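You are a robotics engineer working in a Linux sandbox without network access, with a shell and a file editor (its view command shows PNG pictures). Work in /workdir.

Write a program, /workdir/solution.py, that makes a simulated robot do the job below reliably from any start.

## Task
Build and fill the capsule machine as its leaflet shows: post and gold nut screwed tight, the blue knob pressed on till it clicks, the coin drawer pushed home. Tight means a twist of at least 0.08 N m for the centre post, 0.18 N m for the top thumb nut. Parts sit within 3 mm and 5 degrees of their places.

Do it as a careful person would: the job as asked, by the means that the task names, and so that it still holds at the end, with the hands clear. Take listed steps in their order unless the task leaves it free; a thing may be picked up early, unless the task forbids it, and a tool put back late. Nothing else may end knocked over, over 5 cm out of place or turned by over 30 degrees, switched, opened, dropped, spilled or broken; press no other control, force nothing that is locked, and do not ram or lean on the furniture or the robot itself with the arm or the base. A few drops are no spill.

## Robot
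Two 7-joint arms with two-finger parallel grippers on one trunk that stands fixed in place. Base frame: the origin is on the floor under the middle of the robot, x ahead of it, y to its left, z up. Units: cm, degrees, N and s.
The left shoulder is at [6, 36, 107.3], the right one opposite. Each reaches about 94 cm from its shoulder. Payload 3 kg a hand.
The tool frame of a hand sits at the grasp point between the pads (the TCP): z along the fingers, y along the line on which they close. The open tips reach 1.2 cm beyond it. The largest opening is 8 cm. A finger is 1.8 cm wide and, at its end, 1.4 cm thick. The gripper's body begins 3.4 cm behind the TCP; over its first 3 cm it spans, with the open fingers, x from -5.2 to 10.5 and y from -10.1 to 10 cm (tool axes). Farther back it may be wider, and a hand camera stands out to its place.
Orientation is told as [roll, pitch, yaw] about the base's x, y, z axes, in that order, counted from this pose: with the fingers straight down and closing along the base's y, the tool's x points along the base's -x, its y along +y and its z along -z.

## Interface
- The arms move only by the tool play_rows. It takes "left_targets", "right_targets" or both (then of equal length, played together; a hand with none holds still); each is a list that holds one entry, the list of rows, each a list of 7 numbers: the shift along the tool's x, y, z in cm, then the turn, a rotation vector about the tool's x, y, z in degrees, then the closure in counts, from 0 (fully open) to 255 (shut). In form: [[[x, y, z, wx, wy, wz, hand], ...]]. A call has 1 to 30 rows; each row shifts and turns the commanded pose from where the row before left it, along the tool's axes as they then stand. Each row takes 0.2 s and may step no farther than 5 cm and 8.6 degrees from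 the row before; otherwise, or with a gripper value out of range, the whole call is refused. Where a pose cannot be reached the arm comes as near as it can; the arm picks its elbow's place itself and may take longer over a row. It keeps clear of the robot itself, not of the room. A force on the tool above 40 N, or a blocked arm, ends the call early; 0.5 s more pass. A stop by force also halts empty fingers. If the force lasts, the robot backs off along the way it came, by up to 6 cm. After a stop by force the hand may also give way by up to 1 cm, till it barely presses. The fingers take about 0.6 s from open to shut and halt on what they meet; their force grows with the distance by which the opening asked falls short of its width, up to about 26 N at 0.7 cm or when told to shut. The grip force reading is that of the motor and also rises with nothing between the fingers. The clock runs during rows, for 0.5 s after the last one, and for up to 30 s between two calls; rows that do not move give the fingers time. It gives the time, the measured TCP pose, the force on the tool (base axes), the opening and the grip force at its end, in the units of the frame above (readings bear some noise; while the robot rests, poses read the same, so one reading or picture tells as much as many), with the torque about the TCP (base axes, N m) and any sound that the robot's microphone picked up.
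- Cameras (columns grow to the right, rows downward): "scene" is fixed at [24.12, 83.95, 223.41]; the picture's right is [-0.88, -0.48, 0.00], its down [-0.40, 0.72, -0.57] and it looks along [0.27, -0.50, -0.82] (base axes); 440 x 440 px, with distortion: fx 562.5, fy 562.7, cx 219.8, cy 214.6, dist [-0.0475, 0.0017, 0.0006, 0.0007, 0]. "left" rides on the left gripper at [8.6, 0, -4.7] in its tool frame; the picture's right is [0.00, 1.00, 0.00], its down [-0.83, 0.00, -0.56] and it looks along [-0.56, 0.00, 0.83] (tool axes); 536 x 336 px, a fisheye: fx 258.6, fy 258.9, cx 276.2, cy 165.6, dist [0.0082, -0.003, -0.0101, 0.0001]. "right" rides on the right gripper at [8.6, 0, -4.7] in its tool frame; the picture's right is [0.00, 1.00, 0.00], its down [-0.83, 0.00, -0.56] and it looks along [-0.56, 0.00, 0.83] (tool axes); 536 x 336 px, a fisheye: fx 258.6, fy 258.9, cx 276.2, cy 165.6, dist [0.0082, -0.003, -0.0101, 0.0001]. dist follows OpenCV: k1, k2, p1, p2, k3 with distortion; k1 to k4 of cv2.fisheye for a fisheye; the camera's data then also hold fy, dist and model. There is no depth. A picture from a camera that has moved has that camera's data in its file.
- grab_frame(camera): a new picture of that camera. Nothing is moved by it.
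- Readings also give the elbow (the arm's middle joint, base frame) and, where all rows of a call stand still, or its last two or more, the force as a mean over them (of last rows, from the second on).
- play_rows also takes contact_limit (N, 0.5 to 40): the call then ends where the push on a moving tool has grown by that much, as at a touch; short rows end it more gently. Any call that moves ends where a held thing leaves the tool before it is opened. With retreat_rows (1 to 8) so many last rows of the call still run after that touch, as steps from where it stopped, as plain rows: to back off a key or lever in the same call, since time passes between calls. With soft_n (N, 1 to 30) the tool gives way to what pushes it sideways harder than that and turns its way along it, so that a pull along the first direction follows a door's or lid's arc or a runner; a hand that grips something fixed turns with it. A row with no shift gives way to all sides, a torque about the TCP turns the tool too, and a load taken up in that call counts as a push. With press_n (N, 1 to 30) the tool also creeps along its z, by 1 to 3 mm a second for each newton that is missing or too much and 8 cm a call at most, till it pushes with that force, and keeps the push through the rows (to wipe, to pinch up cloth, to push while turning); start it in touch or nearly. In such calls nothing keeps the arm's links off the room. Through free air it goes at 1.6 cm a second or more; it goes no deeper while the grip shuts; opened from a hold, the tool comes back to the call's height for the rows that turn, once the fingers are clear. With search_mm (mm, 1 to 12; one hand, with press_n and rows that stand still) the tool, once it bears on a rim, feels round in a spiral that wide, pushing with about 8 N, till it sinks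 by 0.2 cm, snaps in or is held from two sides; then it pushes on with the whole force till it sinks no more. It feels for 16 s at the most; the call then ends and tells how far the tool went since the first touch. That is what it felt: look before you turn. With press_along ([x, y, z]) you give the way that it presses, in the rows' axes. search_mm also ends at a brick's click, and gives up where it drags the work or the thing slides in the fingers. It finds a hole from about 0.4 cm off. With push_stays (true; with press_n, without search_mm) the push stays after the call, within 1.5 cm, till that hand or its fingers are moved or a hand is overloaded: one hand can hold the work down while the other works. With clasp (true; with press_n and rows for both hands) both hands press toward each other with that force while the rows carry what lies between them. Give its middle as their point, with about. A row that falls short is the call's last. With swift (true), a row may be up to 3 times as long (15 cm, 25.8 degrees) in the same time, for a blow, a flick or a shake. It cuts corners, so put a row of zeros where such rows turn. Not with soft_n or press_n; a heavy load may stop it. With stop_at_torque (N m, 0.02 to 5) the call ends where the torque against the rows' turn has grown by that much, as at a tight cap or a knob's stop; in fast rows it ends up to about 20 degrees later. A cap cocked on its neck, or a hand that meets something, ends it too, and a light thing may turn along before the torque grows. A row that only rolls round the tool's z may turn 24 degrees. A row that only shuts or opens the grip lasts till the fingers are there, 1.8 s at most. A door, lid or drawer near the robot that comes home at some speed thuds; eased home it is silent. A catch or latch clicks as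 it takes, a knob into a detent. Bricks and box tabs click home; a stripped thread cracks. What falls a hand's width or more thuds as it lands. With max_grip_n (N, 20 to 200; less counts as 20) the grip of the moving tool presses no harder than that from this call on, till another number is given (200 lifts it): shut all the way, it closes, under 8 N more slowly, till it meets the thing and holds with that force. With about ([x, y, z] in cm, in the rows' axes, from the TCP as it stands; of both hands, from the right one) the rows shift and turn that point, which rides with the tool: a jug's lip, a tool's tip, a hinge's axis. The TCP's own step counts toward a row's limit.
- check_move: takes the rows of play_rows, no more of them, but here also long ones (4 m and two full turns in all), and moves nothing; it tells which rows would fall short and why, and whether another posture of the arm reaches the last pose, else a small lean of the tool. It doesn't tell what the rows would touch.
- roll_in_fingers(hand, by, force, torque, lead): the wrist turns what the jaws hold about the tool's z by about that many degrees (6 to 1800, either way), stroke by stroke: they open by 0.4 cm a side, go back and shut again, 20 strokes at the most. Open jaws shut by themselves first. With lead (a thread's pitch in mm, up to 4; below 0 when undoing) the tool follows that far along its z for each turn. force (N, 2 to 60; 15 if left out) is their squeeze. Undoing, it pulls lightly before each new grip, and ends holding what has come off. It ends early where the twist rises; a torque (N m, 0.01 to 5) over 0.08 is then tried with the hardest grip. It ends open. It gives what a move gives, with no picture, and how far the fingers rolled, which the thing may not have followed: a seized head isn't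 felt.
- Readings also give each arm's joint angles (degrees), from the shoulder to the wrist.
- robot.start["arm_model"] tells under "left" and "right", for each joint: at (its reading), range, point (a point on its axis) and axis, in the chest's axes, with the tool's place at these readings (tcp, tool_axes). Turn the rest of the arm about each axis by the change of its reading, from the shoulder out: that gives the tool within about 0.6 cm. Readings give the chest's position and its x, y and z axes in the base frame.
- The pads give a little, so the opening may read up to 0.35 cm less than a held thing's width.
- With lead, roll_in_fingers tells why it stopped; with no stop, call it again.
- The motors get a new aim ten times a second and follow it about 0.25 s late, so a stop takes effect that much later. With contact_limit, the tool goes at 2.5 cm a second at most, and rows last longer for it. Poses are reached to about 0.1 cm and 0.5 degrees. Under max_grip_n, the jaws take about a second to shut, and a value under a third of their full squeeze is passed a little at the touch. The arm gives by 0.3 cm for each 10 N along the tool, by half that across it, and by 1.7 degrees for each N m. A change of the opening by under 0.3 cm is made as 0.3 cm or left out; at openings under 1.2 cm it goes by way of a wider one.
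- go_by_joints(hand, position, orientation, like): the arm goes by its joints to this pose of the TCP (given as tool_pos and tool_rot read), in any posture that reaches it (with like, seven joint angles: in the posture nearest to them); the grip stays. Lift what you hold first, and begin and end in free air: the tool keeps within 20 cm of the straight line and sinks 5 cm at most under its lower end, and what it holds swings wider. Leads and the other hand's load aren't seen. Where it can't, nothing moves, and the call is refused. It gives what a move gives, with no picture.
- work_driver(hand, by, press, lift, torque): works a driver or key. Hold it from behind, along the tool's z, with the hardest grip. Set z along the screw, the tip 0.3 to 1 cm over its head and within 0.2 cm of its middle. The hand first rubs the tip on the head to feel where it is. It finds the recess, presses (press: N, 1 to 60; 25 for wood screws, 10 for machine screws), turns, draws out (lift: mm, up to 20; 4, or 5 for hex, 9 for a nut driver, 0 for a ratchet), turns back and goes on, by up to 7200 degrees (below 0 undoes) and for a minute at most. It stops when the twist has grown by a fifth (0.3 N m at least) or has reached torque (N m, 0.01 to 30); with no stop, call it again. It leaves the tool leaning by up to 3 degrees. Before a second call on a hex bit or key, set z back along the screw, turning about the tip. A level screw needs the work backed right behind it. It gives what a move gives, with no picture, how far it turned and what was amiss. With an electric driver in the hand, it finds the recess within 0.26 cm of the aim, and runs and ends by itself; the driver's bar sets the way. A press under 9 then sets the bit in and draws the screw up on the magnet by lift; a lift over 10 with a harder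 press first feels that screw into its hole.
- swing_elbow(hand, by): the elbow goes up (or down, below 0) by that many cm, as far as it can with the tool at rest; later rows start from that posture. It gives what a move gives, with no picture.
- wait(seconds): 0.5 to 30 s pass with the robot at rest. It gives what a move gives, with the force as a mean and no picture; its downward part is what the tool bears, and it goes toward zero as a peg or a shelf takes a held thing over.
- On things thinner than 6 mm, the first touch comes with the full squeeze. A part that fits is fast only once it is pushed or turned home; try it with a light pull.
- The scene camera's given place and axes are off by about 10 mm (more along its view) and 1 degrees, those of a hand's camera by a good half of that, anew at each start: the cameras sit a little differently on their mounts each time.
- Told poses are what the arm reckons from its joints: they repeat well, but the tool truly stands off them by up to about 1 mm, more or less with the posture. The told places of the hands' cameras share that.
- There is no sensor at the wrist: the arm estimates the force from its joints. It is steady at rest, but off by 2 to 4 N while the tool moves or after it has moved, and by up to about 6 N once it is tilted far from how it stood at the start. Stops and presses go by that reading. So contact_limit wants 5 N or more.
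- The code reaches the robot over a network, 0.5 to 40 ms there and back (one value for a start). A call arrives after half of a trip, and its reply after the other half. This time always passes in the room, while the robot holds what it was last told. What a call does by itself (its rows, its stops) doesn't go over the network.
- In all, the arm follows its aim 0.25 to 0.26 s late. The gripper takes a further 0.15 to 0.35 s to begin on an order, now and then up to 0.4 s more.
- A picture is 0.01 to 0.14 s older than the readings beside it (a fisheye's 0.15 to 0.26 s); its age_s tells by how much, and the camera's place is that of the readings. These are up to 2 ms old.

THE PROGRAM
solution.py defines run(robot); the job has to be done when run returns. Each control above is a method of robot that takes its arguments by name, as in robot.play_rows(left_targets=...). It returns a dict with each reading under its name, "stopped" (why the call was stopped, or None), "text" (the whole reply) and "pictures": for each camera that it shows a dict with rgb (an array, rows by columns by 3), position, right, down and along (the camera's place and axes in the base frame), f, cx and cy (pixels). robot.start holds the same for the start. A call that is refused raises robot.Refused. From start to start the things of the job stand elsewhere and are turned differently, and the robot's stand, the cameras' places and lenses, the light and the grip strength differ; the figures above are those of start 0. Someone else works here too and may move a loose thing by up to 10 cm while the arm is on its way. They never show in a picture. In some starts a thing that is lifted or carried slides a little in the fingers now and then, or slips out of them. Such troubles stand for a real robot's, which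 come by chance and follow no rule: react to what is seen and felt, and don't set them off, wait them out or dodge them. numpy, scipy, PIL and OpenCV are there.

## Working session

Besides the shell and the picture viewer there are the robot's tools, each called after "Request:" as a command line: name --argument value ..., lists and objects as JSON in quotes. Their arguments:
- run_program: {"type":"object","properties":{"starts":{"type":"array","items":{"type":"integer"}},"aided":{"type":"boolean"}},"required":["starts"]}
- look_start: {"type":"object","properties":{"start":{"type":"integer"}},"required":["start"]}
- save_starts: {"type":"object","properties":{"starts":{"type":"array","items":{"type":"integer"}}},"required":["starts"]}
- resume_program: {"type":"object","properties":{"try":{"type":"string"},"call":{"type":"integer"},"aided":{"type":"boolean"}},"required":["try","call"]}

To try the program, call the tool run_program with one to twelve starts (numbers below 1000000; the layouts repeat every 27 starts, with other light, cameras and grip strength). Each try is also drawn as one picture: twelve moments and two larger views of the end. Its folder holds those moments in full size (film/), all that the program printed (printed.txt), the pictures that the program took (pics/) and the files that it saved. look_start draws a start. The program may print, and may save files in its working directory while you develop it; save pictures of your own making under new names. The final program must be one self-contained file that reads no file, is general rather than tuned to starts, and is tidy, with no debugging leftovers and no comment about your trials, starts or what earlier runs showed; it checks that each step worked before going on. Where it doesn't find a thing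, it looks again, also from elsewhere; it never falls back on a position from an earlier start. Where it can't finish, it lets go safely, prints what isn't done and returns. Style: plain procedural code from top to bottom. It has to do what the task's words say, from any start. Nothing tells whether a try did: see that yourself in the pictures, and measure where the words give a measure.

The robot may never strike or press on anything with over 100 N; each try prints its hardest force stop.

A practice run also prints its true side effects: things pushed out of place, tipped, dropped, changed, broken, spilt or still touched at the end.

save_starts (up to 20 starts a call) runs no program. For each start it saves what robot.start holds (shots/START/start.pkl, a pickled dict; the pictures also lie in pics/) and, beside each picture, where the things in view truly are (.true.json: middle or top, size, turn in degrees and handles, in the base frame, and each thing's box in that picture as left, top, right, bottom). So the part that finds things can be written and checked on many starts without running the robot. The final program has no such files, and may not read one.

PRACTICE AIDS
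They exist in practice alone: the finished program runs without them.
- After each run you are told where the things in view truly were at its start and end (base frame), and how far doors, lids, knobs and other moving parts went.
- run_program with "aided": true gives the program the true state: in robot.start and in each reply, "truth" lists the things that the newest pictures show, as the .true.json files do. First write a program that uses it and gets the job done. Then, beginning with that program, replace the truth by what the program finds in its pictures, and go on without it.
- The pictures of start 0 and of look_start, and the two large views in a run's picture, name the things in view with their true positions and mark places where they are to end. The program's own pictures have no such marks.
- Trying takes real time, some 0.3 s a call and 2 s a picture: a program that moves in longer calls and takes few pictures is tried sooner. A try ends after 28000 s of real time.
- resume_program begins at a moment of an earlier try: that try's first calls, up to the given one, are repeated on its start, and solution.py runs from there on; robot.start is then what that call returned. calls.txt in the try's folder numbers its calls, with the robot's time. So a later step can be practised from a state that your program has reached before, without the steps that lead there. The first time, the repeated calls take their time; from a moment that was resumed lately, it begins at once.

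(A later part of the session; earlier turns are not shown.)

```bash
cd /workdir; ls; ls dev src runs; wc -l src/*; cat dev/mk.sh
```

```text
dev
pics
runs
shots
solution.py
src
src_022
src_023
start0
dev:
ba.py
base.py
base1.pkl
base2.pkl
cal.pkl
e1.py
ed.py
emb.py
exp_lib.py
g1.py
g2.py
g3.py
geo.py
hooks.py
hv.py
l.sh
lg.sh
lib.py
mk.sh
mont.py
mounts.pkl
prim.py
r1.py
t1.py
t2.py
t3.py
t4.py
t5.py
t6.py
t7.py
truth.py
undef.py

runs:
002_start0
003_start0
004_start0
005_start0
006_start0
007_start0
008_start0
009_start0
010_start0
011_start0
012_start0
013_start0
014_start0
015_start1
015_start10
015_start11
015_start12
015_start2
015_start3
015_start4
015_start5
015_start6
015_start7
015_start8
015_start9
016_start1
016_start12
017_start1
018_start1
019_start1
020_start1
021_start1
022_start0
022_start10
022_start11
022_start12
022_start2
022_start3
022_start4
022_start5
022_start6
022_start7
022_start8
022_start9
023_start0
023_start10
023_start12
023_start28
023_start29
023_start30
023_start32
023_start33
023_start4
023_start40
023_start7
023_start9

src:
10_head.py
20_shapes.py
30_vision.py
40_find.py
50_motion.py
60_table.py
70_handling.py
80_steps.py
   55 src/10_head.py
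  178 src/20_shapes.py
  184 src/30_vision.py
  215 src/40_find.py
  176 src/50_motion.py
  173 src/60_table.py
  338 src/70_handling.py
  281 src/80_steps.py
 1600 total
#!/bin/sh
cd /workdir; cat src/[0-9]*.py > solution.py
[ "$1" = final ] || cat dev/hooks.py $1 >> solution.py
python3 -c "import ast;ast.parse(open('/workdir/solution.py').read())" && wc -l solution.py
```

```bash
cd /workdir; cat src/10_head.py src/20_shapes.py src/30_vision.py
```

```text
"""Builds and fills the capsule machine. Lengths are in cm, angles in degrees.

A thing is a dict with its kind, its place p and its axes R. Its own frame has the origin in the
middle of its underside and z up; the machine's x points from its front to its back.
"""
import cv2
import numpy as np
from scipy.spatial.transform import Rotation

X, Y, Z = np.eye(3)
ZERO = np.zeros(3)
DOWN = np.diag([-1.0, 1.0, -1.0])
TABLE = 74.0
SHOULDER = {'left': np.array([6.0, 36.0, 107.3]), 'right': np.array([6.0, -36.0, 107.3])}
LENS = np.array([8.6, 0.0, -4.7])
LENS_AXES = np.array([[0.0, 1.0, 0.0], [-0.8290, 0.0, -0.5592], [-0.5592, 0.0, 0.8290]]).T


class Setback(Exception):
    """A step went wrong, and may be tried again."""


class Unfinished(Exception):
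    """The job can't be taken any further."""


def turn(vector):
    return Rotation.from_rotvec(np.array(vector, float), degrees=True).as_matrix()


def turn_of(R):
    return Rotation.from_matrix(R).as_rotvec(degrees=True)


def unit(v):
    return v / (np.linalg.norm(v, axis=-1, keepdims=True) + 1e-12)


def heading(v):
    return np.degrees(np.arctan2(v[1], v[0]))


def wrap(angle, period=360):
    return (angle + period / 2) % period - period / 2


def lean(thing):
    return np.degrees(np.arccos(np.clip(thing['R'][2, 2], -1, 1)))


def hand_axes(yaw, tilt):
    """The tool's axes with the camera facing yaw and the fingers tilted that way by tilt."""
    return turn(yaw * Z) @ turn(-tilt * Y) @ DOWN


# ---------------------------------------------------------------- shapes of the parts and the hand

def box(x0, x1, y0, y1, z0, z1):
    """A solid is its middle, its half sizes and whether it is round about z."""
    low, high = np.array([x0, y0, z0], float), np.array([x1, y1, z1], float)
    return (low + high) / 2, (high - low) / 2, False


def disc(r, z0, z1, x=0, y=0):
    return (*box(x - r, x + r, y - r, y + r, z0, z1)[:2], True)


def line(a, b, step=0.8):
    """An edge is a row of points, each followed by the edge's direction there."""
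    a, b = np.array(a, float), np.array(b, float)
    n = max(2, round(np.linalg.norm(b - a) / step))
    share = 0.06 + 0.88 * (np.arange(n) + 0.5) / n
    return np.c_[a + share[:, None] * (b - a), np.tile(unit(b - a), (n, 1))]


def ring(r, z, x=0, y=0, count=None):
    a = np.linspace(0, 2 * np.pi, count or int(16 + 12 * r), endpoint=False)
    return np.c_[x + r * np.cos(a), y + r * np.sin(a), z + 0 * a, -np.sin(a), np.cos(a), 0 * a]


def path(*corners, step=0.8):
    return np.vstack([line(a, b, step) for a, b in zip(corners, corners[1:])])


def oblong(x0, x1, y0, y1, z, step=0.8):
    return path((x0, y0, z), (x1, y0, z), (x1, y1, z), (x0, y1, z), (x0, y0, z), step=step)


def skin(solid, step=0.4):
    """Points all over a solid's surface."""
    middle, half, is_round = solid
    axes = [np.linspace(-1, 1, int(2 * h / step) + 3) for h in half]
    q = np.stack(np.meshgrid(*axes), -1).reshape(-1, 3)
    q = q[np.abs(q).max(1) == 1]
    if is_round:
        q[:, :2] = unit(q[:, :2]) * np.abs(q[:, :2]).max(1, keepdims=True)
    return middle + q * half


def shape(colour, period, solids, edges, flanks=(), clear=(), smooth=False):
    """period: the turn after which it looks the same, 0 if round; flanks: round solids with outlines of their own;
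    smooth: but for its bore, its edges show only against the background."""
    return {'colour': colour, 'period': period, 'solids': solids, 'edges': np.vstack(edges), 'flanks': flanks,
            'skin': np.vstack([skin(s) for s in [*solids, *clear]]), 'clear': list(clear), 'smooth': smooth,
            'hulls': [skin(s, s[1][0] / 2 if s[2] else 99) for s in solids]}


POCKETS = [(2.4, 2.4), (2.4, -2.4), (-2.4, 2.4), (-2.4, -2.4)]
PIN = (-9.36, -3.3)
SHAPES = {
    'base': shape(
        'red', 360,
        [box(-6.67, 6.67, -6.66, 6.66, 0.07, 6.68), box(-11.56, -6.6, -6.18, 6.18, 0.07, 4.0),
         box(-12.95, -11.5, -5.42, -1.16, 0.07, 0.26), disc(0.59, 6.6, 8.48), disc(0.29, 8.4, 9.55),
         disc(0.35, 4, 4.92, *PIN)],
        [oblong(-6.67, 6.67, -6.66, 6.66, 6.68), ring(6.0, 6.73), ring(0.37, 4.92, *PIN),
         path((-6.67, -6.66, 0.07), (6.67, -6.66, 0.07), (6.67, 6.66, 0.07), (-6.67, 6.66, 0.07)),
         path((-6.7, -6.18, 4.0), (-11.56, -6.18, 4.0), (-11.56, 6.18, 4.0), (-6.7, 6.18, 4.0)),
         path((-6.7, -6.18, 0.07), (-11.56, -6.18, 0.07), (-11.56, -6.18, 4.0)),
         path((-11.56, -1.1, 0.07), (-11.56, 6.18, 0.07), (-11.56, 6.18, 4.0)),
         line((-11.56, 6.18, 0.07), (-6.7, 6.18, 0.07)),
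         path((-11.56, -5.42, 0.26), (-12.95, -5.42, 0.26), (-12.95, -1.16, 0.26), (-11.56, -1.16, 0.26)),
         path((-11.57, -5.4, 0.4), (-11.57, -5.4, 2.47), (-11.57, -1.17, 2.47), (-11.57, -1.17, 0.4)),
         path((-7.0, 1.33, 4.04), (-10.74, 1.33, 4.04), (-10.74, 5.28, 4.04), (-7.0, 5.28, 4.04)),
         path(*[(-6.69, y, z) for y, z in ((-5.5, 4.38), (-5.5, 6.39), (5.5, 6.39), (5.5, 4.38), (-5.5, 4.38))])],
        [disc(0.59, 6.8, 8.4), disc(0.29, 8.8, 9.5), disc(0.35, 4.1, 4.9, *PIN)]),
    'wheel': shape(
        'grey', 90, [disc(5.29, 0.1, 1.19), disc(1.14, 1.1, 2.51)],
        [ring(5.29, 0.1), ring(5.29, 1.19), ring(1.15, 2.51), ring(0.59, 2.51)] + [ring(1.5, 1.2, *p) for p in POCKETS],
        [disc(1.14, 1.2, 2.5)]),
    'capsule': shape(
        'yellow', 0, [disc(1.37, 0.1, 1.25)], [ring(1.35, 0.1), ring(1.39, 1.25)], [disc(1.38, 0.15, 1.25)],
        [disc(1.33, 1.2, 2.8), disc(1.0, 2.7, 3.5)]),
    'holder': shape(
        'wood', 90, [box(-2.17, 2.17, -2.17, 2.17, 0, 1.99)],
        [oblong(-2.17, 2.17, -2.17, 2.17, z, 0.6) for z in (0, 1.99)]
        + [line((x, y, 0), (x, y, 2)) for x in (-2.17, 2.17) for y in (-2.17, 2.17)]),
    'post': shape(
        'grey', 0, [disc(0.8, 0, 4.1), disc(0.27, 4.0, 8.88)], [ring(0.79, 0), ring(0.25, 8.88)],
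        [disc(0.8, 0.1, 3.9), disc(0.29, 4.4, 8.8)]),
    'tube': shape(None, 0, [], [ring(5.8, 7.2), ring(5.5, 7.2)], clear=[disc(5.8, 0, 7.2)]),
    'lid': shape(
        'red', 0, [disc(6.0, 0.8, 1.12), disc(5.4, 0, 0.9), disc(3.4, 1.1, 1.7), disc(1.28, 1.1, 3.92)],
        [ring(6.0, 0.8), ring(6.0, 1.12), ring(1.29, 3.92), ring(0.35, 3.93)], [disc(1.28, 2.2, 3.9)]),
    'nut': shape(
        'yellow', 0, [disc(1.45, 0.07, 1.56), disc(1.29, 0.07, 1.77)],
        [ring(1.45, 0.07), ring(1.45, 1.56), ring(1.29, 1.77), ring(0.32, 0.07)], [disc(1.47, 0.1, 1.5)], smooth=True),
    'knob': shape(
        'blue', 0, [disc(1.55, 0.09, 1.54), disc(1.35, 0.09, 1.8)],
        [ring(1.54, 0.09), ring(1.55, 1.54), ring(1.35, 1.8), ring(0.42, 0.09)], [disc(1.56, 0.25, 1.5)], smooth=True),
    'drawer': shape(
        'green', 360, [box(-1.18, 3.7, -2.03, 2.03, 0, 1.85), box(-3.63, -1.1, -0.55, 0.55, 0.08, 1.78)],
        [oblong(-1.18, 3.7, -2.03, 2.03, z, 0.5) for z in (0, 1.85)]
        + [oblong(-0.87, 3.1, -1.7, 1.7, 1.88, 0.5),
           path((-1.2, -0.55, 1.8), (-3.63, -0.55, 1.77), (-3.63, 0.55, 1.77), (-1.2, 0.55, 1.8), step=0.3),
           path((-3.63, -0.55, 1.7), (-3.63, -0.55, 0.08), (-3.63, 0.55, 0.08), (-3.63, 0.55, 1.7), step=0.3)]),
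}
PALM = [box(-2.1, 2.1, -10.2, 10.2, -5, -3.4), box(-2.9, 2.9, -10.2, 10.2, -11.5, -4.8),
        box(-5.3, -2.8, -1.7, 1.7, -8, -4.5), box(7.3, 11.1, -1.5, 1.5, -8, -3.4),
        box(2.8, 9, -1.2, 1.2, -10.5, -7), disc(5, -26, -11), box(-3, 3, -9.5, 0, -16, -11)]


def fingers(opening):
    a = opening / 2
    return [box(-x, x, *sorted((side * y0, side * y1)), z0, z1) for side in (-1, 1)
            for x, y0, y1, z0, z1 in ((0.9, a, a + 1.45, -0.6, 1.2), (1.0, a + 0.85, a + 2.0, -1.5, -0.5),
                                      (1.1, a + 1.4, a + 2.7, -3.5, -1.4))]


def new_thing(kind, p, R=np.eye(3)):
    """Its parts are the things that sit on it, given in its own frame."""
    return {'kind': kind, 'p': np.array(p, float), 'R': R, 'parts': [], 'fell': False}


def resting(kind, p, yaw=0, pitch=0):
    """A thing, tipped over by pitch about its own y, that rests with its middle over the point p."""
    R = turn(yaw * Z) @ turn(pitch * Y)
    points = SHAPES[kind]['skin'] @ R.T
    return new_thing(kind, p - np.r_[points[:, :2].mean(0) * (pitch > 0), min(points[:, 2].min(), 0)], R)


def placed(thing, p, R):
    """A thing that is given in the frame (p, R), in the robot's frame."""
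    return {**thing, 'p': p + R @ thing['p'], 'R': R @ thing['R']}


def relative(thing, p, R):
    return placed(thing, -R.T @ p, R.T)


def with_parts(things):
    return [*things, *(placed(part, t['p'], t['R']) for t in things for part in t['parts'])]


def surface(*things):
    return np.vstack([SHAPES[t['kind']]['skin'] @ t['R'].T + t['p'] for t in with_parts(things)] + [np.zeros((0, 3))])


def bulk(thing):
    return SHAPES[thing['kind']]['solids'] + SHAPES[thing['kind']]['clear']


def distance(points, p, R, solids):
    """How far the nearest of the points is from solids in the frame (p, R); below 0 if it is inside."""
    q = (points - p) @ R
    least = np.inf
    for middle, half, is_round in solids:
        d = np.abs(q - middle)
        if is_round:
            d = np.c_[np.hypot(d[:, 0], d[:, 1]), d[:, 2]] - half[1:]
        else:
            d = d - half
        least = min(least, (np.linalg.norm(np.maximum(d, 0), axis=1) + np.minimum(d.max(1), 0)).min(initial=np.inf))
    return least


def hidden(points, eye, p, R, solids, grow):
    """Which of the points the solids, grown a little, hide from the eye."""
    q = (points - p) @ R
    ray = (eye - points) @ R + 1e-9
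    result = np.zeros(len(q), bool)
    for middle, half, is_round in solids:
        o, half = q - middle, half + grow
        ends = np.stack([(-half - o) / ray, (half - o) / ray])
        enter, leave = ends.min(0).max(1), ends.max(0).min(1)
        if is_round:
            a, b = (ray[:, :2] ** 2).sum(1), (o[:, :2] * ray[:, :2]).sum(1)
            root = np.sqrt(np.maximum(b * b - a * ((o[:, :2] ** 2).sum(1) - half[0] ** 2), 0))
            enter, leave = np.maximum(enter, (-b - root) / a), np.minimum(leave, (-b + root) / a)
        result |= (enter < leave) & (leave > 0) & (enter < 1)
    return result


# ---------------------------------------------------------------- pictures

MOUNT = {'left': np.zeros(6), 'right': np.zeros(6)}
LEVEL = {'left': 0.0, 'right': 0.0}
BALANCE = {}
COLOURS = {'red': (-20, 15, 0.35, 1), 'wood': (18, 39, 0.14, 0.6), 'yellow': (35.5, 75, 0.33, 1),
           'green': (85, 155, 0.3, 1), 'table': (190, 230, 0.15, 0.42), 'blue': (208, 240, 0.5, 1),
           'grey': (-60, 300, 0, 0.13)}


def make_view(hand, picture, reading):
    """A picture with its pose and colour masks. A camera's first one sets its white balance by the blue table."""
    rgb = picture['rgb'].astype(np.float32)
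    smooth = cv2.GaussianBlur(rgb, (0, 0), 0.8)
    if hand not in BALANCE:
        lit = smooth[smooth.sum(2) > 120]
        order = np.argsort(lit[:, 2] / (lit[:, 0] + 1))
        BALANCE[hand] = np.float32([101, 119, 138]) / np.median(lit[order[len(lit) * 80 // 100:len(lit) * 95 // 100]], 0)
    hue, strength, light = cv2.split(cv2.cvtColor(smooth * BALANCE[hand], cv2.COLOR_RGB2HSV))
    hue = (hue + 60) % 360 - 60
    masks = {name: (hue >= h0) & (hue <= h1) & (strength >= s0) & (strength <= s1) & (light > 20)
             for name, (h0, h1, s0, s1) in COLOURS.items()}
    p, R = tool_pose(hand, reading)
    return {'hand': hand, 'rgb': rgb, 'masks': masks, 'strength': strength, 'dist': picture['dist'],
            'focal': np.array([picture['f'], picture['fy']]), 'middle': np.array([picture['cx'], picture['cy']]),
            'p': p, 'R': R, 'opening': reading[hand + '_width']}


def tool_pose(hand, reading):
    """The hand's place and axes, with heights levelled so that the table's top is at TABLE."""
    R = Rotation.from_euler('xyz', reading[hand + '_tool_rot'], degrees=True).as_matrix()
    return reading[hand + '_tool_pos'] + LEVEL[hand] * Z, R @ DOWN


def camera(view):
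    """The camera's place and axes, from the tool's pose and the measured error of the mount."""
    mount, axes = MOUNT[view['hand']], view['R'] @ LENS_AXES
    return view['p'] + view['R'] @ LENS + axes @ mount[:3], axes @ turn(mount[3:])


def lens_factor(view, angle):
    return 1 + sum(k * angle ** (2 * i + 2) for i, k in enumerate(view['dist']))


def project(view, points):
    eye, axes = camera(view)
    q = (points - eye) @ axes
    angle = np.minimum(np.arctan2(np.hypot(q[..., 0], q[..., 1]), q[..., 2]), 1.4)[..., None]
    return view['middle'] + view['focal'] * unit(q[..., :2]) * angle * lens_factor(view, angle)


def sight(view, pixel):
    """The direction in which a pixel looks."""
    off = (np.asarray(pixel) - view['middle']) / view['focal']
    angle = np.linalg.norm(off)
    for _ in range(5):
        angle = np.linalg.norm(off) / lens_factor(view, angle)
    return camera(view)[1] @ np.r_[unit(off) * np.sin(angle), np.cos(angle)]


def in_picture(view, pixels):
    size = np.array(view['rgb'].shape[1::-1])
    return ((pixels > 3) & (pixels < size - 4)).all(-1) & (np.linalg.norm(pixels - view['middle'], axis=-1) < 258)


def sample(image, pixels):
    pixels = pixels.astype(np.float32)
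    return cv2.remap(image, pixels[..., 0], pixels[..., 1], cv2.INTER_CUBIC, borderMode=cv2.BORDER_REPLICATE)


# ---------------------------------------------------------------- fitting shapes to edges

def outline(view, thing, others):
    """The points and directions of those edges of a thing that the view shows."""
    model, eye = SHAPES[thing['kind']], camera(view)[0]
    edges = [model['edges']]
    for middle, half, _ in model['flanks']:
        to_eye = (eye - thing['p']) @ thing['R'] - middle
        for side in (-1, 1):
            a = np.arctan2(to_eye[1], to_eye[0]) + side * np.arccos(min(1, half[0] / np.hypot(*to_eye[:2])))
            at = middle + half[0] * np.array([np.cos(a), np.sin(a), 0])
            edges.append(line(at - half * Z, at + half * Z, 0.35))
    edges = np.vstack(edges)
    points, along = edges[:, :3] @ thing['R'].T + thing['p'], edges[:, 3:] @ thing['R'].T
    seen = in_picture(view, project(view, points)) & ~hidden(points, eye, view['p'], view['R'], fingers(view['opening']), 0.15)
    if model['smooth']:
        bore = np.hypot(edges[:, 0], edges[:, 1]) < 0.5
        seen &= bore | ~hidden(points, 2 * points - eye, thing['p'], thing['R'], model['solids'], -0.03)
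    for other in with_parts([thing, *others]):
        seen &= ~hidden(points, eye, other['p'], other['R'], SHAPES[other['kind']]['solids'], -0.03)
    return points[seen], along[seen]


def match_edges(view, thing, others, reach):
    """For each point of the outline: the way across it, and how far off and how sure the picture's edge is."""
    points, along = outline(view, thing, others)
    if not len(points):
        return points, np.zeros((0, 2)), np.zeros(0), np.zeros(0)
    pixels = project(view, points)
    along = unit(project(view, points + 0.01 * along) - pixels)
    across = np.c_[-along[:, 1], along[:, 0]]
    steps = np.arange(-reach - 1.5, reach + 1.6, 0.5)
    strip = pixels[:, None] + steps[:, None] * across[:, None]
    profile = np.mean([sample(view['rgb'], strip + k * along[:, None]) for k in (-1.5, -0.5, 0.5, 1.5)], 0)
    slope = np.linalg.norm(profile[:, 3:] + profile[:, 2:-1] - profile[:, 1:-2] - profile[:, :-3], axis=2) / 2
    steps = (steps[4:-1] + steps[1:-4]) / 2
    before, here, after = slope[:, :-2], slope[:, 1:-1], slope[:, 2:]
    merit = np.sqrt(here) * (here >= after) * (here > before) * np.exp(-(steps / reach) ** 2)
    best = np.arange(len(points)), merit.argmax(1)
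    a, b, c = before[best], here[best], after[best]
    offset = steps[best[1]] + np.clip(0.25 * (a - c) / np.minimum(a - 2 * b + c, -1e-6), -0.5, 0.5)
    faint = 0.25 if thing['kind'] == 'tube' else 1
    return points, across, offset, np.clip((b / faint - 4) / 16, 0, 1) * (merit[best] > 0)


def slopes(view, points, across, motions, pivot):
    """How many pixels each motion (a shift, then a turn about the pivot) carries the edges across."""
    pixels = project(view, points)
    moved = [points + 1e-3 * (m[:3] + np.cross(np.radians(m[3:]), points - pivot)) for m in motions]
    return np.stack([((project(view, q) - pixels) * across).sum(1) * 1e3 for q in moved], 1)


def solve(J, offset, weight, reach, so_far):
    """Robust least squares for the amounts of the motions, each of which is likely to stay within 1."""
    step = np.zeros(J.shape[1])
    for _ in range(8):
        w = weight / (1 + ((J @ step - offset) / (0.25 * reach)) ** 2)
        step = np.linalg.solve((J.T * w) @ J + 0.5 * np.eye(len(step)), (J.T * w) @ offset - 0.5 * so_far)
    return step


def shifted(thing, motion, pivot):
    R = turn(motion[3:])
    return {**thing, 'p': pivot + R @ (thing['p'] - pivot) + motion[:3], 'R': R @ thing['R']}


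def shifts(size, *axes):
    return [np.r_[size * a, ZERO] for a in axes]


def turns(size, *axes):
    return [np.r_[ZERO, size * a] for a in axes]


ON_TABLE = shifts(2, X, Y) + turns(15, Z)


def fit(thing, views, others, motions=ON_TABLE, reaches=(6, 4, 2.5, 1.5, 1.5), pivot=None):
    """The thing, moved till its outline lies on the pictures' edges. 'support' is the share that does."""
    pivot = thing['p'] if pivot is None else pivot
    amounts, fitted = np.zeros(len(motions)), thing
    for reach in reaches:
        rows = []
        for view in views:
            points, across, offset, weight = match_edges(view, fitted, others, reach)
            slack = 0.6 + 5 / np.linalg.norm(points - camera(view)[0], axis=1)
            rows.append((slopes(view, points, across, motions, pivot), offset, weight, slack))
        J, offset, weight, slack = (np.concatenate(part) for part in zip(*rows))
        step = solve(J, offset, weight, reach, amounts)
        amounts += step
        fitted = shifted(thing, amounts @ motions, pivot)
    agree = (np.abs(J @ step - offset) < slack) & (weight > 0.1)
    return {**fitted, 'support': agree.sum() / max(len(agree), 10), 'seen': len(agree)}


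def calibrate(base, views, reaches=(14, 10, 7, 5, 3, 2, 1.5, 1.5)):
    """Finds the error of a camera's mount, and the base's place, from that camera's views of the base."""
    hand = views[0]['hand']
    motions = np.array(ON_TABLE + shifts(0.03, Z))
    spread = np.array([0.6, 0.6, 0.8, 0.8, 0.8, 0.8])
    for reach in reaches:
        rows = []
        for view in views:
            points, across, offset, weight = match_edges(view, base, [], reach)
            eye, axes = camera(view)
            of_mount = -slopes(view, points, across, shifts(1, *axes.T) + turns(1, *axes.T), eye) * spread
            rows.append((np.c_[slopes(view, points, across, motions, base['p']), of_mount], offset, weight))
        J, offset, weight = (np.concatenate(part) for part in zip(*rows))
        step = solve(J, offset, weight, reach, np.r_[ZERO, (base['p'][2] - TABLE) / 0.03, MOUNT[hand] / spread])
        base = shifted(base, step[:4] @ motions, base['p'])
        MOUNT[hand] = MOUNT[hand] + step[4:] * spread
    return {**base, 'support': np.mean((np.abs(J @ step - offset) < 0.8) & (weight > 0.1))}
```

```bash
cd /workdir; cat src/40_find.py src/50_motion.py
```

```text
# ---------------------------------------------------------------- finding things

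def cover(view, p, R, hulls):
    """The pixels that convex clouds of points cover."""
    mask = np.zeros(view['rgb'].shape[:2], np.uint8)
    for hull in hulls:
        corners = cv2.convexHull(np.round(project(view, hull @ R.T + p) * 16).astype(np.int32))
        cv2.fillConvexPoly(mask, corners, 1, shift=4)
    return mask


def silhouette(view, thing):
    return cover(view, thing['p'], thing['R'], SHAPES[thing['kind']]['hulls'])


def grown(mask, pixels):
    return cv2.dilate(mask.astype(np.uint8), np.ones((2 * pixels + 1, 2 * pixels + 1), np.uint8))


def open_pixels(view, others):
    """The pixels that show neither the fingers nor any of the other things."""
    taken = grown(cover(view, view['p'], view['R'], [skin(s, 1.5) for s in fingers(view['opening'])]), 3)
    for other in with_parts(others):
        taken |= grown(silhouette(view, other), 1)
    rows, columns = np.indices(taken.shape)
    return (in_picture(view, np.dstack([columns, rows])) & (taken == 0)).astype(np.uint8)


def colour_counts(view, thing, free):
    """How many of its pixels have the thing's colour, and how many would if nothing around it had."""
    for part in with_parts([thing])[1:]:
        free = free & ~cover(view, part['p'], part['R'], [SHAPES[part['kind']]['skin'][::3]])
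    inside = silhouette(view, thing) & free
    coloured = view['masks'][SHAPES[thing['kind']]['colour']] & free
    area = cv2.countNonZero(inside)
    around = grown(inside, int(2 + 0.1 * area ** 0.5))
    return np.array([cv2.countNonZero(inside & coloured), cv2.countNonZero(inside | around & coloured)])


def colour_match(views, thing, frees):
    counts = sum(colour_counts(view, thing, free) for view, free in zip(views, frees))
    return counts[0] / (counts[1] + 20)


def colour_strength(views, thing, others):
    return np.median(np.concatenate([view['strength'][silhouette(view, thing) & open_pixels(view, others) > 0] for view in views]))


def middle_of(mask):
    m = cv2.moments(mask, True)
    return np.array([m['m10'], m['m01']]) / m['m00'] if m['m00'] else None


def on_level(view, pixel, z):
    eye, ray = camera(view)[0], sight(view, pixel)
    return eye + ray * (z - eye[2]) / min(ray[2], -0.05)


def lay_on_blob(view, thing, blob, free):
    """Slides a thing on its level till its silhouette's middle lies on the blob's."""
    z = surface(thing)[:, 2].mean()
    for _ in range(4):
        inside = silhouette(view, thing) & free
        near = grown(inside, int(3 + 0.15 * cv2.countNonZero(inside) ** 0.5))
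        here, there = middle_of(inside), middle_of(blob & near)
        if here is None or there is None:
            break
        thing = {**thing, 'p': thing['p'] + (on_level(view, there, z) - on_level(view, here, z)) * (X + Y)}
    return thing


def edge_match(view, thing, others):
    _, _, offset, weight = match_edges(view, thing, others, 4)
    return (weight * np.exp(-offset ** 2 / 6)).sum() / max(len(weight), 10)


def within_reach(p):
    return p[0] > 35 and min(np.linalg.norm((p - s)[:2]) for s in SHOULDER.values()) < 94


def blobs(mask):
    """The patches of a mask, each with its area and its middle."""
    count, labels, stats, middles = cv2.connectedComponentsWithStats(mask)
    areas = stats[:, cv2.CC_STAT_AREA]
    return [(np.uint8(labels == i), areas[i], middles[i]) for i in range(1, count) if areas[i] >= 40]


def find_all(kind, views, others, parts=()):
    """Every place where the views show a thing of this kind standing on the table, the best match first."""
    if kind == 'tube':
        return find_tube(views, others)
    if kind == 'post':
        posts = [fit(new_thing(kind, t['p'] + 0.5 * Z), views, others) for t in others if t['kind'] == 'holder']
        return [post for post in posts if post['support'] > 0.35]
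    model, found = SHAPES[kind], []
    frees = [open_pixels(view, others) for view in views]
    for view, free in zip(views, frees):
        for blob, area, pixel in blobs(view['masks'][model['colour']] & free):
            middle = on_level(view, pixel, TABLE + model['skin'][:, 2].mean()) * (X + Y) + TABLE * Z
            if not within_reach(middle) or any(np.linalg.norm(t['p'] - middle) < 1.5 for t in found):
                continue
            if not 0.35 < area / (cv2.countNonZero(silhouette(view, new_thing(kind, middle)) & free) + 1) < 2.2:
                continue
            guesses = [lay_on_blob(view, {**new_thing(kind, middle, turn(yaw * Z)), 'parts': list(parts)}, blob, free)
                       for yaw in range(0, max(model['period'], 1), 10)]
            guess = max(guesses, key=lambda t: colour_match([view], t, [free]) + edge_match(view, t, others))
            thing = fit(guess, views, others, reaches=(8, 6, 4, 2.5, 1.5, 1.5))
            thing['match'] = colour_match(views, thing, frees)
            if thing['match'] > 0.55 and thing['support'] > {'holder': 0.62, 'base': 0.1}.get(kind, 0.35):
                found.append(thing)
    found.sort(key=lambda t: -t['match'] - t['support'])
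    return [t for i, t in enumerate(found) if all(np.linalg.norm(t['p'] - u['p']) > 2 for u in found[:i])]


def footings(view, pixel, points):
    """The places, on the table or on other things, where a small thing would show at that pixel."""
    places = []
    for z in TABLE + np.arange(0, 15, 0.4):
        p = on_level(view, pixel, z + 1)
        top = points[np.linalg.norm(points[:, :2] - p[:2], axis=1) < 0.7, 2].max(initial=TABLE)
        if abs(top - z) < 0.21 and within_reach(p):
            places.append(np.r_[p[:2], top])
    return places


def fit_fallen(thing, views, others):
    """On the table a thing lies flat on one of its sides; on other things it may lie anyhow."""
    points = surface(thing)
    motions = ON_TABLE + (shifts(0.3, Z) + turns(6, X, Y)) * int(points[:, 2].min() > TABLE + 0.15)
    thing = fit(thing, views, others, motions, (8, 6, 4, 2.5, 1.5, 1.5), points.mean(0))
    if not SHAPES[thing['kind']]['period']:
        thing['R'] = turn(heading(thing['R'][:, 2]) * Z) @ turn(lean(thing) * Y)
    return thing


def find_fallen(kind, views, others):
    """Like find_all, for a small thing that may have come down on any side, and on top of other things."""
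    model, points, tried, found = SHAPES[kind], surface(*others), [], []
    poses = [(yaw, pitch) for pitch in (0, 90, 180) for yaw in range(0, 360, 15) if model['period'] or pitch == 90 or not yaw]
    alike_in_colour = [{**t, 'parts': []} for t in with_parts(others) if SHAPES[t['kind']]['colour'] == model['colour']]
    frees = [open_pixels(view, alike_in_colour) for view in views]
    for view, free in zip(views, frees):
        for blob, area, pixel in blobs(view['masks'][model['colour']] & free):
            for p in footings(view, pixel, points):
                expected = cv2.countNonZero(silhouette(view, resting(kind, p, 0, 90)) & free)
                if not 0.3 < area / (expected + 1) < 3 or any(np.linalg.norm(p - q) < 1 for q in tried):
                    continue
                tried.append(p)
                askew = [(yaw, 25) for yaw in range(0, 360, 45) if p[2] > TABLE]
                guesses = [lay_on_blob(view, resting(kind, p, *angles), blob, free) for angles in poses + askew]
                guesses.sort(key=lambda t: -colour_match(views, t, frees) - edge_match(view, t, others))
                found += [fit_fallen(guess, views, others) for guess in guesses[:5]]
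    for thing in found:
        thing['match'] = colour_match(views, thing, frees)
    return sorted((t for t in found if t['match'] > 0.4 and t['support'] > 0.45), key=lambda t: -t['match'] - t['support'])[:1]


def from_above(view, image, z, cell):
    """An image redrawn on a level grid over the working area, and that grid's points."""
    x, y = np.meshgrid(np.arange(40, 112, cell), np.arange(-55, 65, cell), indexing='ij')
    points = np.dstack([x, y, np.full_like(x, z)])
    pixels = project(view, points)
    return sample(image.astype(np.float32), pixels) * in_picture(view, pixels), points


def rim_contrast(view, tube, others):
    """For points along the tube's rim, by how much they are brighter than the table inside and outside of it."""
    plain = 1 - grown(view['masks']['table'] & open_pixels(view, others) == 0, 2)
    radii = 5.1, 5.25, 5.55, 5.65, 5.75, 6.05, 6.2
    pixels = project(view, np.array([tube['p'] + ring(1, 7.2, count=180)[:, :3] * [r, r, 1] for r in radii]))
    light = sample(view['rgb'].mean(2), pixels)[:, sample(plain, pixels).all(0)]
    return light[2:5].mean(0)[:, None] - np.c_[light[:2].mean(0), light[5:].mean(0)]


def find_tube(views, others):
    """The clear tube shows only as the thin bright ring of its rim."""
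    cell, z = 0.15, TABLE + 7.2
    radii = np.hypot(*np.mgrid[-42:43, -42:43]) * cell
    rim = np.float32(np.abs(radii - 5.65) < 0.15)
    total, count = 0, 0
    for view in views:
        light, points = from_above(view, view['rgb'].mean(2), z, cell)
        plain = (view['masks']['table'] | view['masks']['grey']) & open_pixels(view, others)
        usable = 1 - grown(from_above(view, plain, z, cell)[0] < 0.5, 4)
        ridge = np.clip(cv2.GaussianBlur(light, (0, 0), 0.8) - cv2.GaussianBlur(light, (0, 0), 2.5), -1.5, 1.5)
        total = total + cv2.filter2D(ridge * usable, -1, rim / rim.sum())
        count = count + cv2.filter2D(np.float32(usable), -1, rim / rim.sum())
    merit = total / np.sqrt(count + 0.3)
    for _ in range(6):
        best = points[np.unravel_index(merit.argmax(), merit.shape)]
        merit[np.linalg.norm(points - best, axis=2) < 1.5] = -np.inf
        tube = fit(new_thing('tube', best - 7.2 * Z), views, others, reaches=(2.5, 2, 1.5))
        contrast = np.concatenate([rim_contrast(view, tube, others) for view in views])
        if len(contrast) > 70 and np.median(contrast.min(1)) > 1.5 and within_reach(tube['p']):
            return [tube]
    return []


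def find_clutter(views, things, height=12.5):
    """Points that wall in whatever else stands on the table: its height can't be seen, so it counts as tall."""
    bare, other = 0, 0
    for view in views:
        free = open_pixels(view, things)
        seen, points = from_above(view, view['masks']['table'] & free, TABLE, 0.5)
        bare = bare + (seen > 0.5)
        other = other + (from_above(view, ~view['masks']['table'] & free, TABLE, 0.5)[0] > 0.5)
    top = cv2.morphologyEx(np.uint8(bare > other), cv2.MORPH_OPEN, np.ones((7, 7), np.uint8))
    cv2.fillConvexPoly(top, cv2.convexHull(cv2.findNonZero(top)), 1)
    clutter = np.uint8((other > 1) & (bare <= 0.1 * other)) & cv2.erode(top, np.ones((5, 5), np.uint8))
    clutter = cv2.morphologyEx(clutter, cv2.MORPH_OPEN, np.ones((5, 5), np.uint8))
    walls = points[clutter > cv2.erode(clutter, np.ones((3, 3), np.uint8))]
    roof = points[::2, ::2][clutter[::2, ::2] > 0] + height * Z
    return np.vstack([roof] + [walls + h * Z for h in np.linspace(0.5, height, 13)])


# ---------------------------------------------------------------- moving the hands

NOW = {}
HEARD = []
CLOSURE = {'left': 0, 'right': 0}
HELD = {}
THINGS = []
LOST = []
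CLUTTER = [np.zeros((0, 3))]


def call(robot, control, **arguments):
    NOW.update(getattr(robot, control)(**arguments))
    HEARD.extend(sound for sound in ('snap', 'click') if sound in NOW['text'].partition('heard:')[2])
    return NOW['stopped']


def pose(hand):
    return tool_pose(hand, NOW)


def free_hands():
    return [hand for hand in SHOULDER if hand not in HELD]


def has_slipped(hand):
    return hand in HELD and NOW[hand + '_width'] < 0.5 * HELD[hand]['width']


def play(robot, hand, rows, **options):
    """Plays rows of shifts and turns; returns why they stopped early, if they did."""
    for i in range(0, len(rows), 30):
        targets = [[[*map(float, row), CLOSURE[hand]] for row in rows[i:i + 30]]]
        stopped = call(robot, 'play_rows', **{hand + '_targets': targets}, **options)
        if has_slipped(hand):
            raise Setback('it slipped out of the fingers')
        if stopped:
            return stopped
    return None


def set_opening(robot, hand, width):
    closure = int(round(255 * (1 - min(width, 8) / 8)))
    if closure != CLOSURE[hand]:
        CLOSURE[hand] = closure
        play(robot, hand, [np.zeros(6)])


def wrist_turn(hand, p, R):
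    """How far the wrist is turned from the middle of its range."""
    return wrap(heading(R[:, 1]) - 90 - heading(p - SHOULDER[hand]) + (45 if hand == 'left' else -45))


def between(hand, start, goal, step, angle=8):
    """Poses on the straight way from one pose to another, turning the way that the wrist can."""
    (p0, R0), (p1, R1) = start, goal
    yaw = wrist_turn(hand, p1, R1) - wrist_turn(hand, p0, R0) + heading(p1 - SHOULDER[hand]) - heading(p0 - SHOULDER[hand])
    rest = turn_of(R0.T @ turn(-yaw * Z) @ R1)
    n = int(max(np.linalg.norm(p1 - p0) / step, np.hypot(yaw, np.linalg.norm(rest)) / angle)) + 1
    return [(p0 + s * (p1 - p0), turn(s * yaw * Z) @ R0 @ turn(s * rest)) for s in np.arange(1, n + 1) / n]


def rows_through(hand, corners, step, angle=8):
    rows, (p, R) = [], pose(hand)
    for corner in corners:
        for q, Q in between(hand, (p, R), corner, step, angle):
            rows.append(np.r_[(q - p) @ R, turn_of(R.T @ Q)])
            p, R = q, Q
    return rows


def can_follow(robot, hand, corners):
    rows = [[*map(float, row), CLOSURE[hand]] for row in rows_through(hand, corners, 30, 45)]
    return 'every row is in reach' in robot.check_move(**{hand + '_targets': [rows[:30]]})['text']


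def move(robot, hand, p, R=None, step=2.5, **options):
    return play(robot, hand, rows_through(hand, [(p, pose(hand)[1] if R is None else R)], step), **options)


def settle(robot, hand, p, R, within=0.12):
    """Goes to a pose close by, and takes out most of what is left between the hand and that pose."""
    for share in 1, 0.6, 0.6, 0.6:
        here, axes = pose(hand)
        if np.linalg.norm(here - p) < within and np.linalg.norm(turn_of(axes.T @ R)) < 0.8:
            return
        if move(robot, hand, here + (share if np.linalg.norm(here - p) < 0.25 else 1) * (p - here), R):
            break
    if np.linalg.norm(pose(hand)[0] - p) > 0.3 + within:
        raise Setback('the hand did not get to its place')


def rise(robot, hand, by):
    move(robot, hand, pose(hand)[0] + by * Z)


def without(things, thing):
    return [t for t in things if t is not thing]


def obstacles(but=None):
    return np.vstack([surface(*without(THINGS, but)), *CLUTTER])


def clearance(hand, p, R, opening, points, load=None):
    """How near the hand, its wrist and what it holds come to the points, up to 4 cm."""
    points = points[(np.abs(points - p) < 32).all(1)]
    wrist = p - 20.7 * R[:, 2] + 8.8 * unit((SHOULDER[hand] - p) * (X + Y))
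    gap = min(distance(points[np.linalg.norm(points - p + 6 * R[:, 2], axis=1) < 22], p, R, PALM),
              distance(points[np.linalg.norm(points - p, axis=1) < 11], p, R, fingers(opening)),
              distance(points[points[:, 2] > wrist[2] - 11], wrist, np.eye(3), [disc(7, -7, 7)]), 4)
    if load:
        load = placed(load, p, R)
        gap = min(gap, distance(points[np.linalg.norm(points - load['p'], axis=1) < 18], load['p'], load['R'], bulk(load)))
    return gap


def route(hand, start, goal, opening, load, points):
    """The corners of a way up, across and down that is just high enough to clear everything."""
    for z in np.arange(max(start[0][2], goal[0][2]), 112, 1.5):
        up, over = [(np.r_[p[:2], z], R) for p, R in (start, goal)]
        if all(clearance(hand, p, R, opening, points, load) > 1.3 for p, R in between(hand, up, over, 2, 10)):
            break
    return [up, over, goal]


def travel(robot, hand, p, R):
    load = HELD.get(hand)
    corners = route(hand, pose(hand), (p, R), NOW[hand + '_width'], load, obstacles())
    if play(robot, hand, rows_through(hand, [c for corner in corners for c in (corner, corner)][:-1], 3 if load else 4.5)):
        raise Setback('the hand met something on its way')
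    settle(robot, hand, p, R, 0.3)


def park(robot, hand):
    p = SHOULDER[hand] + [46, 0, -6]
    if np.linalg.norm(pose(hand)[0] - p) > 3:
        travel(robot, hand, p, hand_axes(0, 0))


def make_room(robot, hand):
    park(robot, 'left' if hand == 'right' else 'right')


def look(robot, hand):
    call(robot, 'wait', seconds=0.5)
    return make_view(hand, robot.grab_frame(camera=hand)['pictures'][hand], NOW)


def stretch(hand, p, R):
    """How far the wrist has to be from the shoulder; the arm is straight at 72 cm."""
    arm = p - 20.7 * R[:, 2] - SHOULDER[hand]
    along = arm @ R[:, 2]
    return np.hypot(along, np.sqrt(arm @ arm - along ** 2) - 8.8)


def tip_drop(R):
    """How far the fingertips reach below the TCP."""
    return 1.2 * abs(R[2, 2]) + 0.9 * abs(R[2, 0])


def awkwardness(hand, p, R, opening, points, gripped):
    """The cost of gripping a thing near the limits of the arm or near other things; infinite if it won't do."""
    reach, twist = stretch(hand, p, R), abs(wrist_turn(hand, p, R))
    across = -p[1] * np.sign(SHOULDER[hand][1])
    gap = min(p[2] + R[2] @ middle - np.abs(R[2]) @ half - TABLE for middle, half, _ in PALM)
    if reach > 71.6 or twist > 155 or across > 20 or gap < 0.25:
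        return np.inf
    under_tips = (points[:, 2] < p[2] - tip_drop(R) - 0.05) & (np.abs(points - p) < 4.5).all(1)
    gap = min(gap, clearance(hand, p, R, opening, points[~under_tips]), distance(surface(gripped), p, R, PALM) + 0.4)
    if gap < 0.25:
        return np.inf
    return (6 * max(0, 1.3 - gap) ** 2 - 0.15 * gap + 0.15 * max(0, reach - 68) ** 2
            + 0.002 * max(0, twist - 120) ** 2 + 0.02 * across + 0.6 * abs(R[2, 0]))
```

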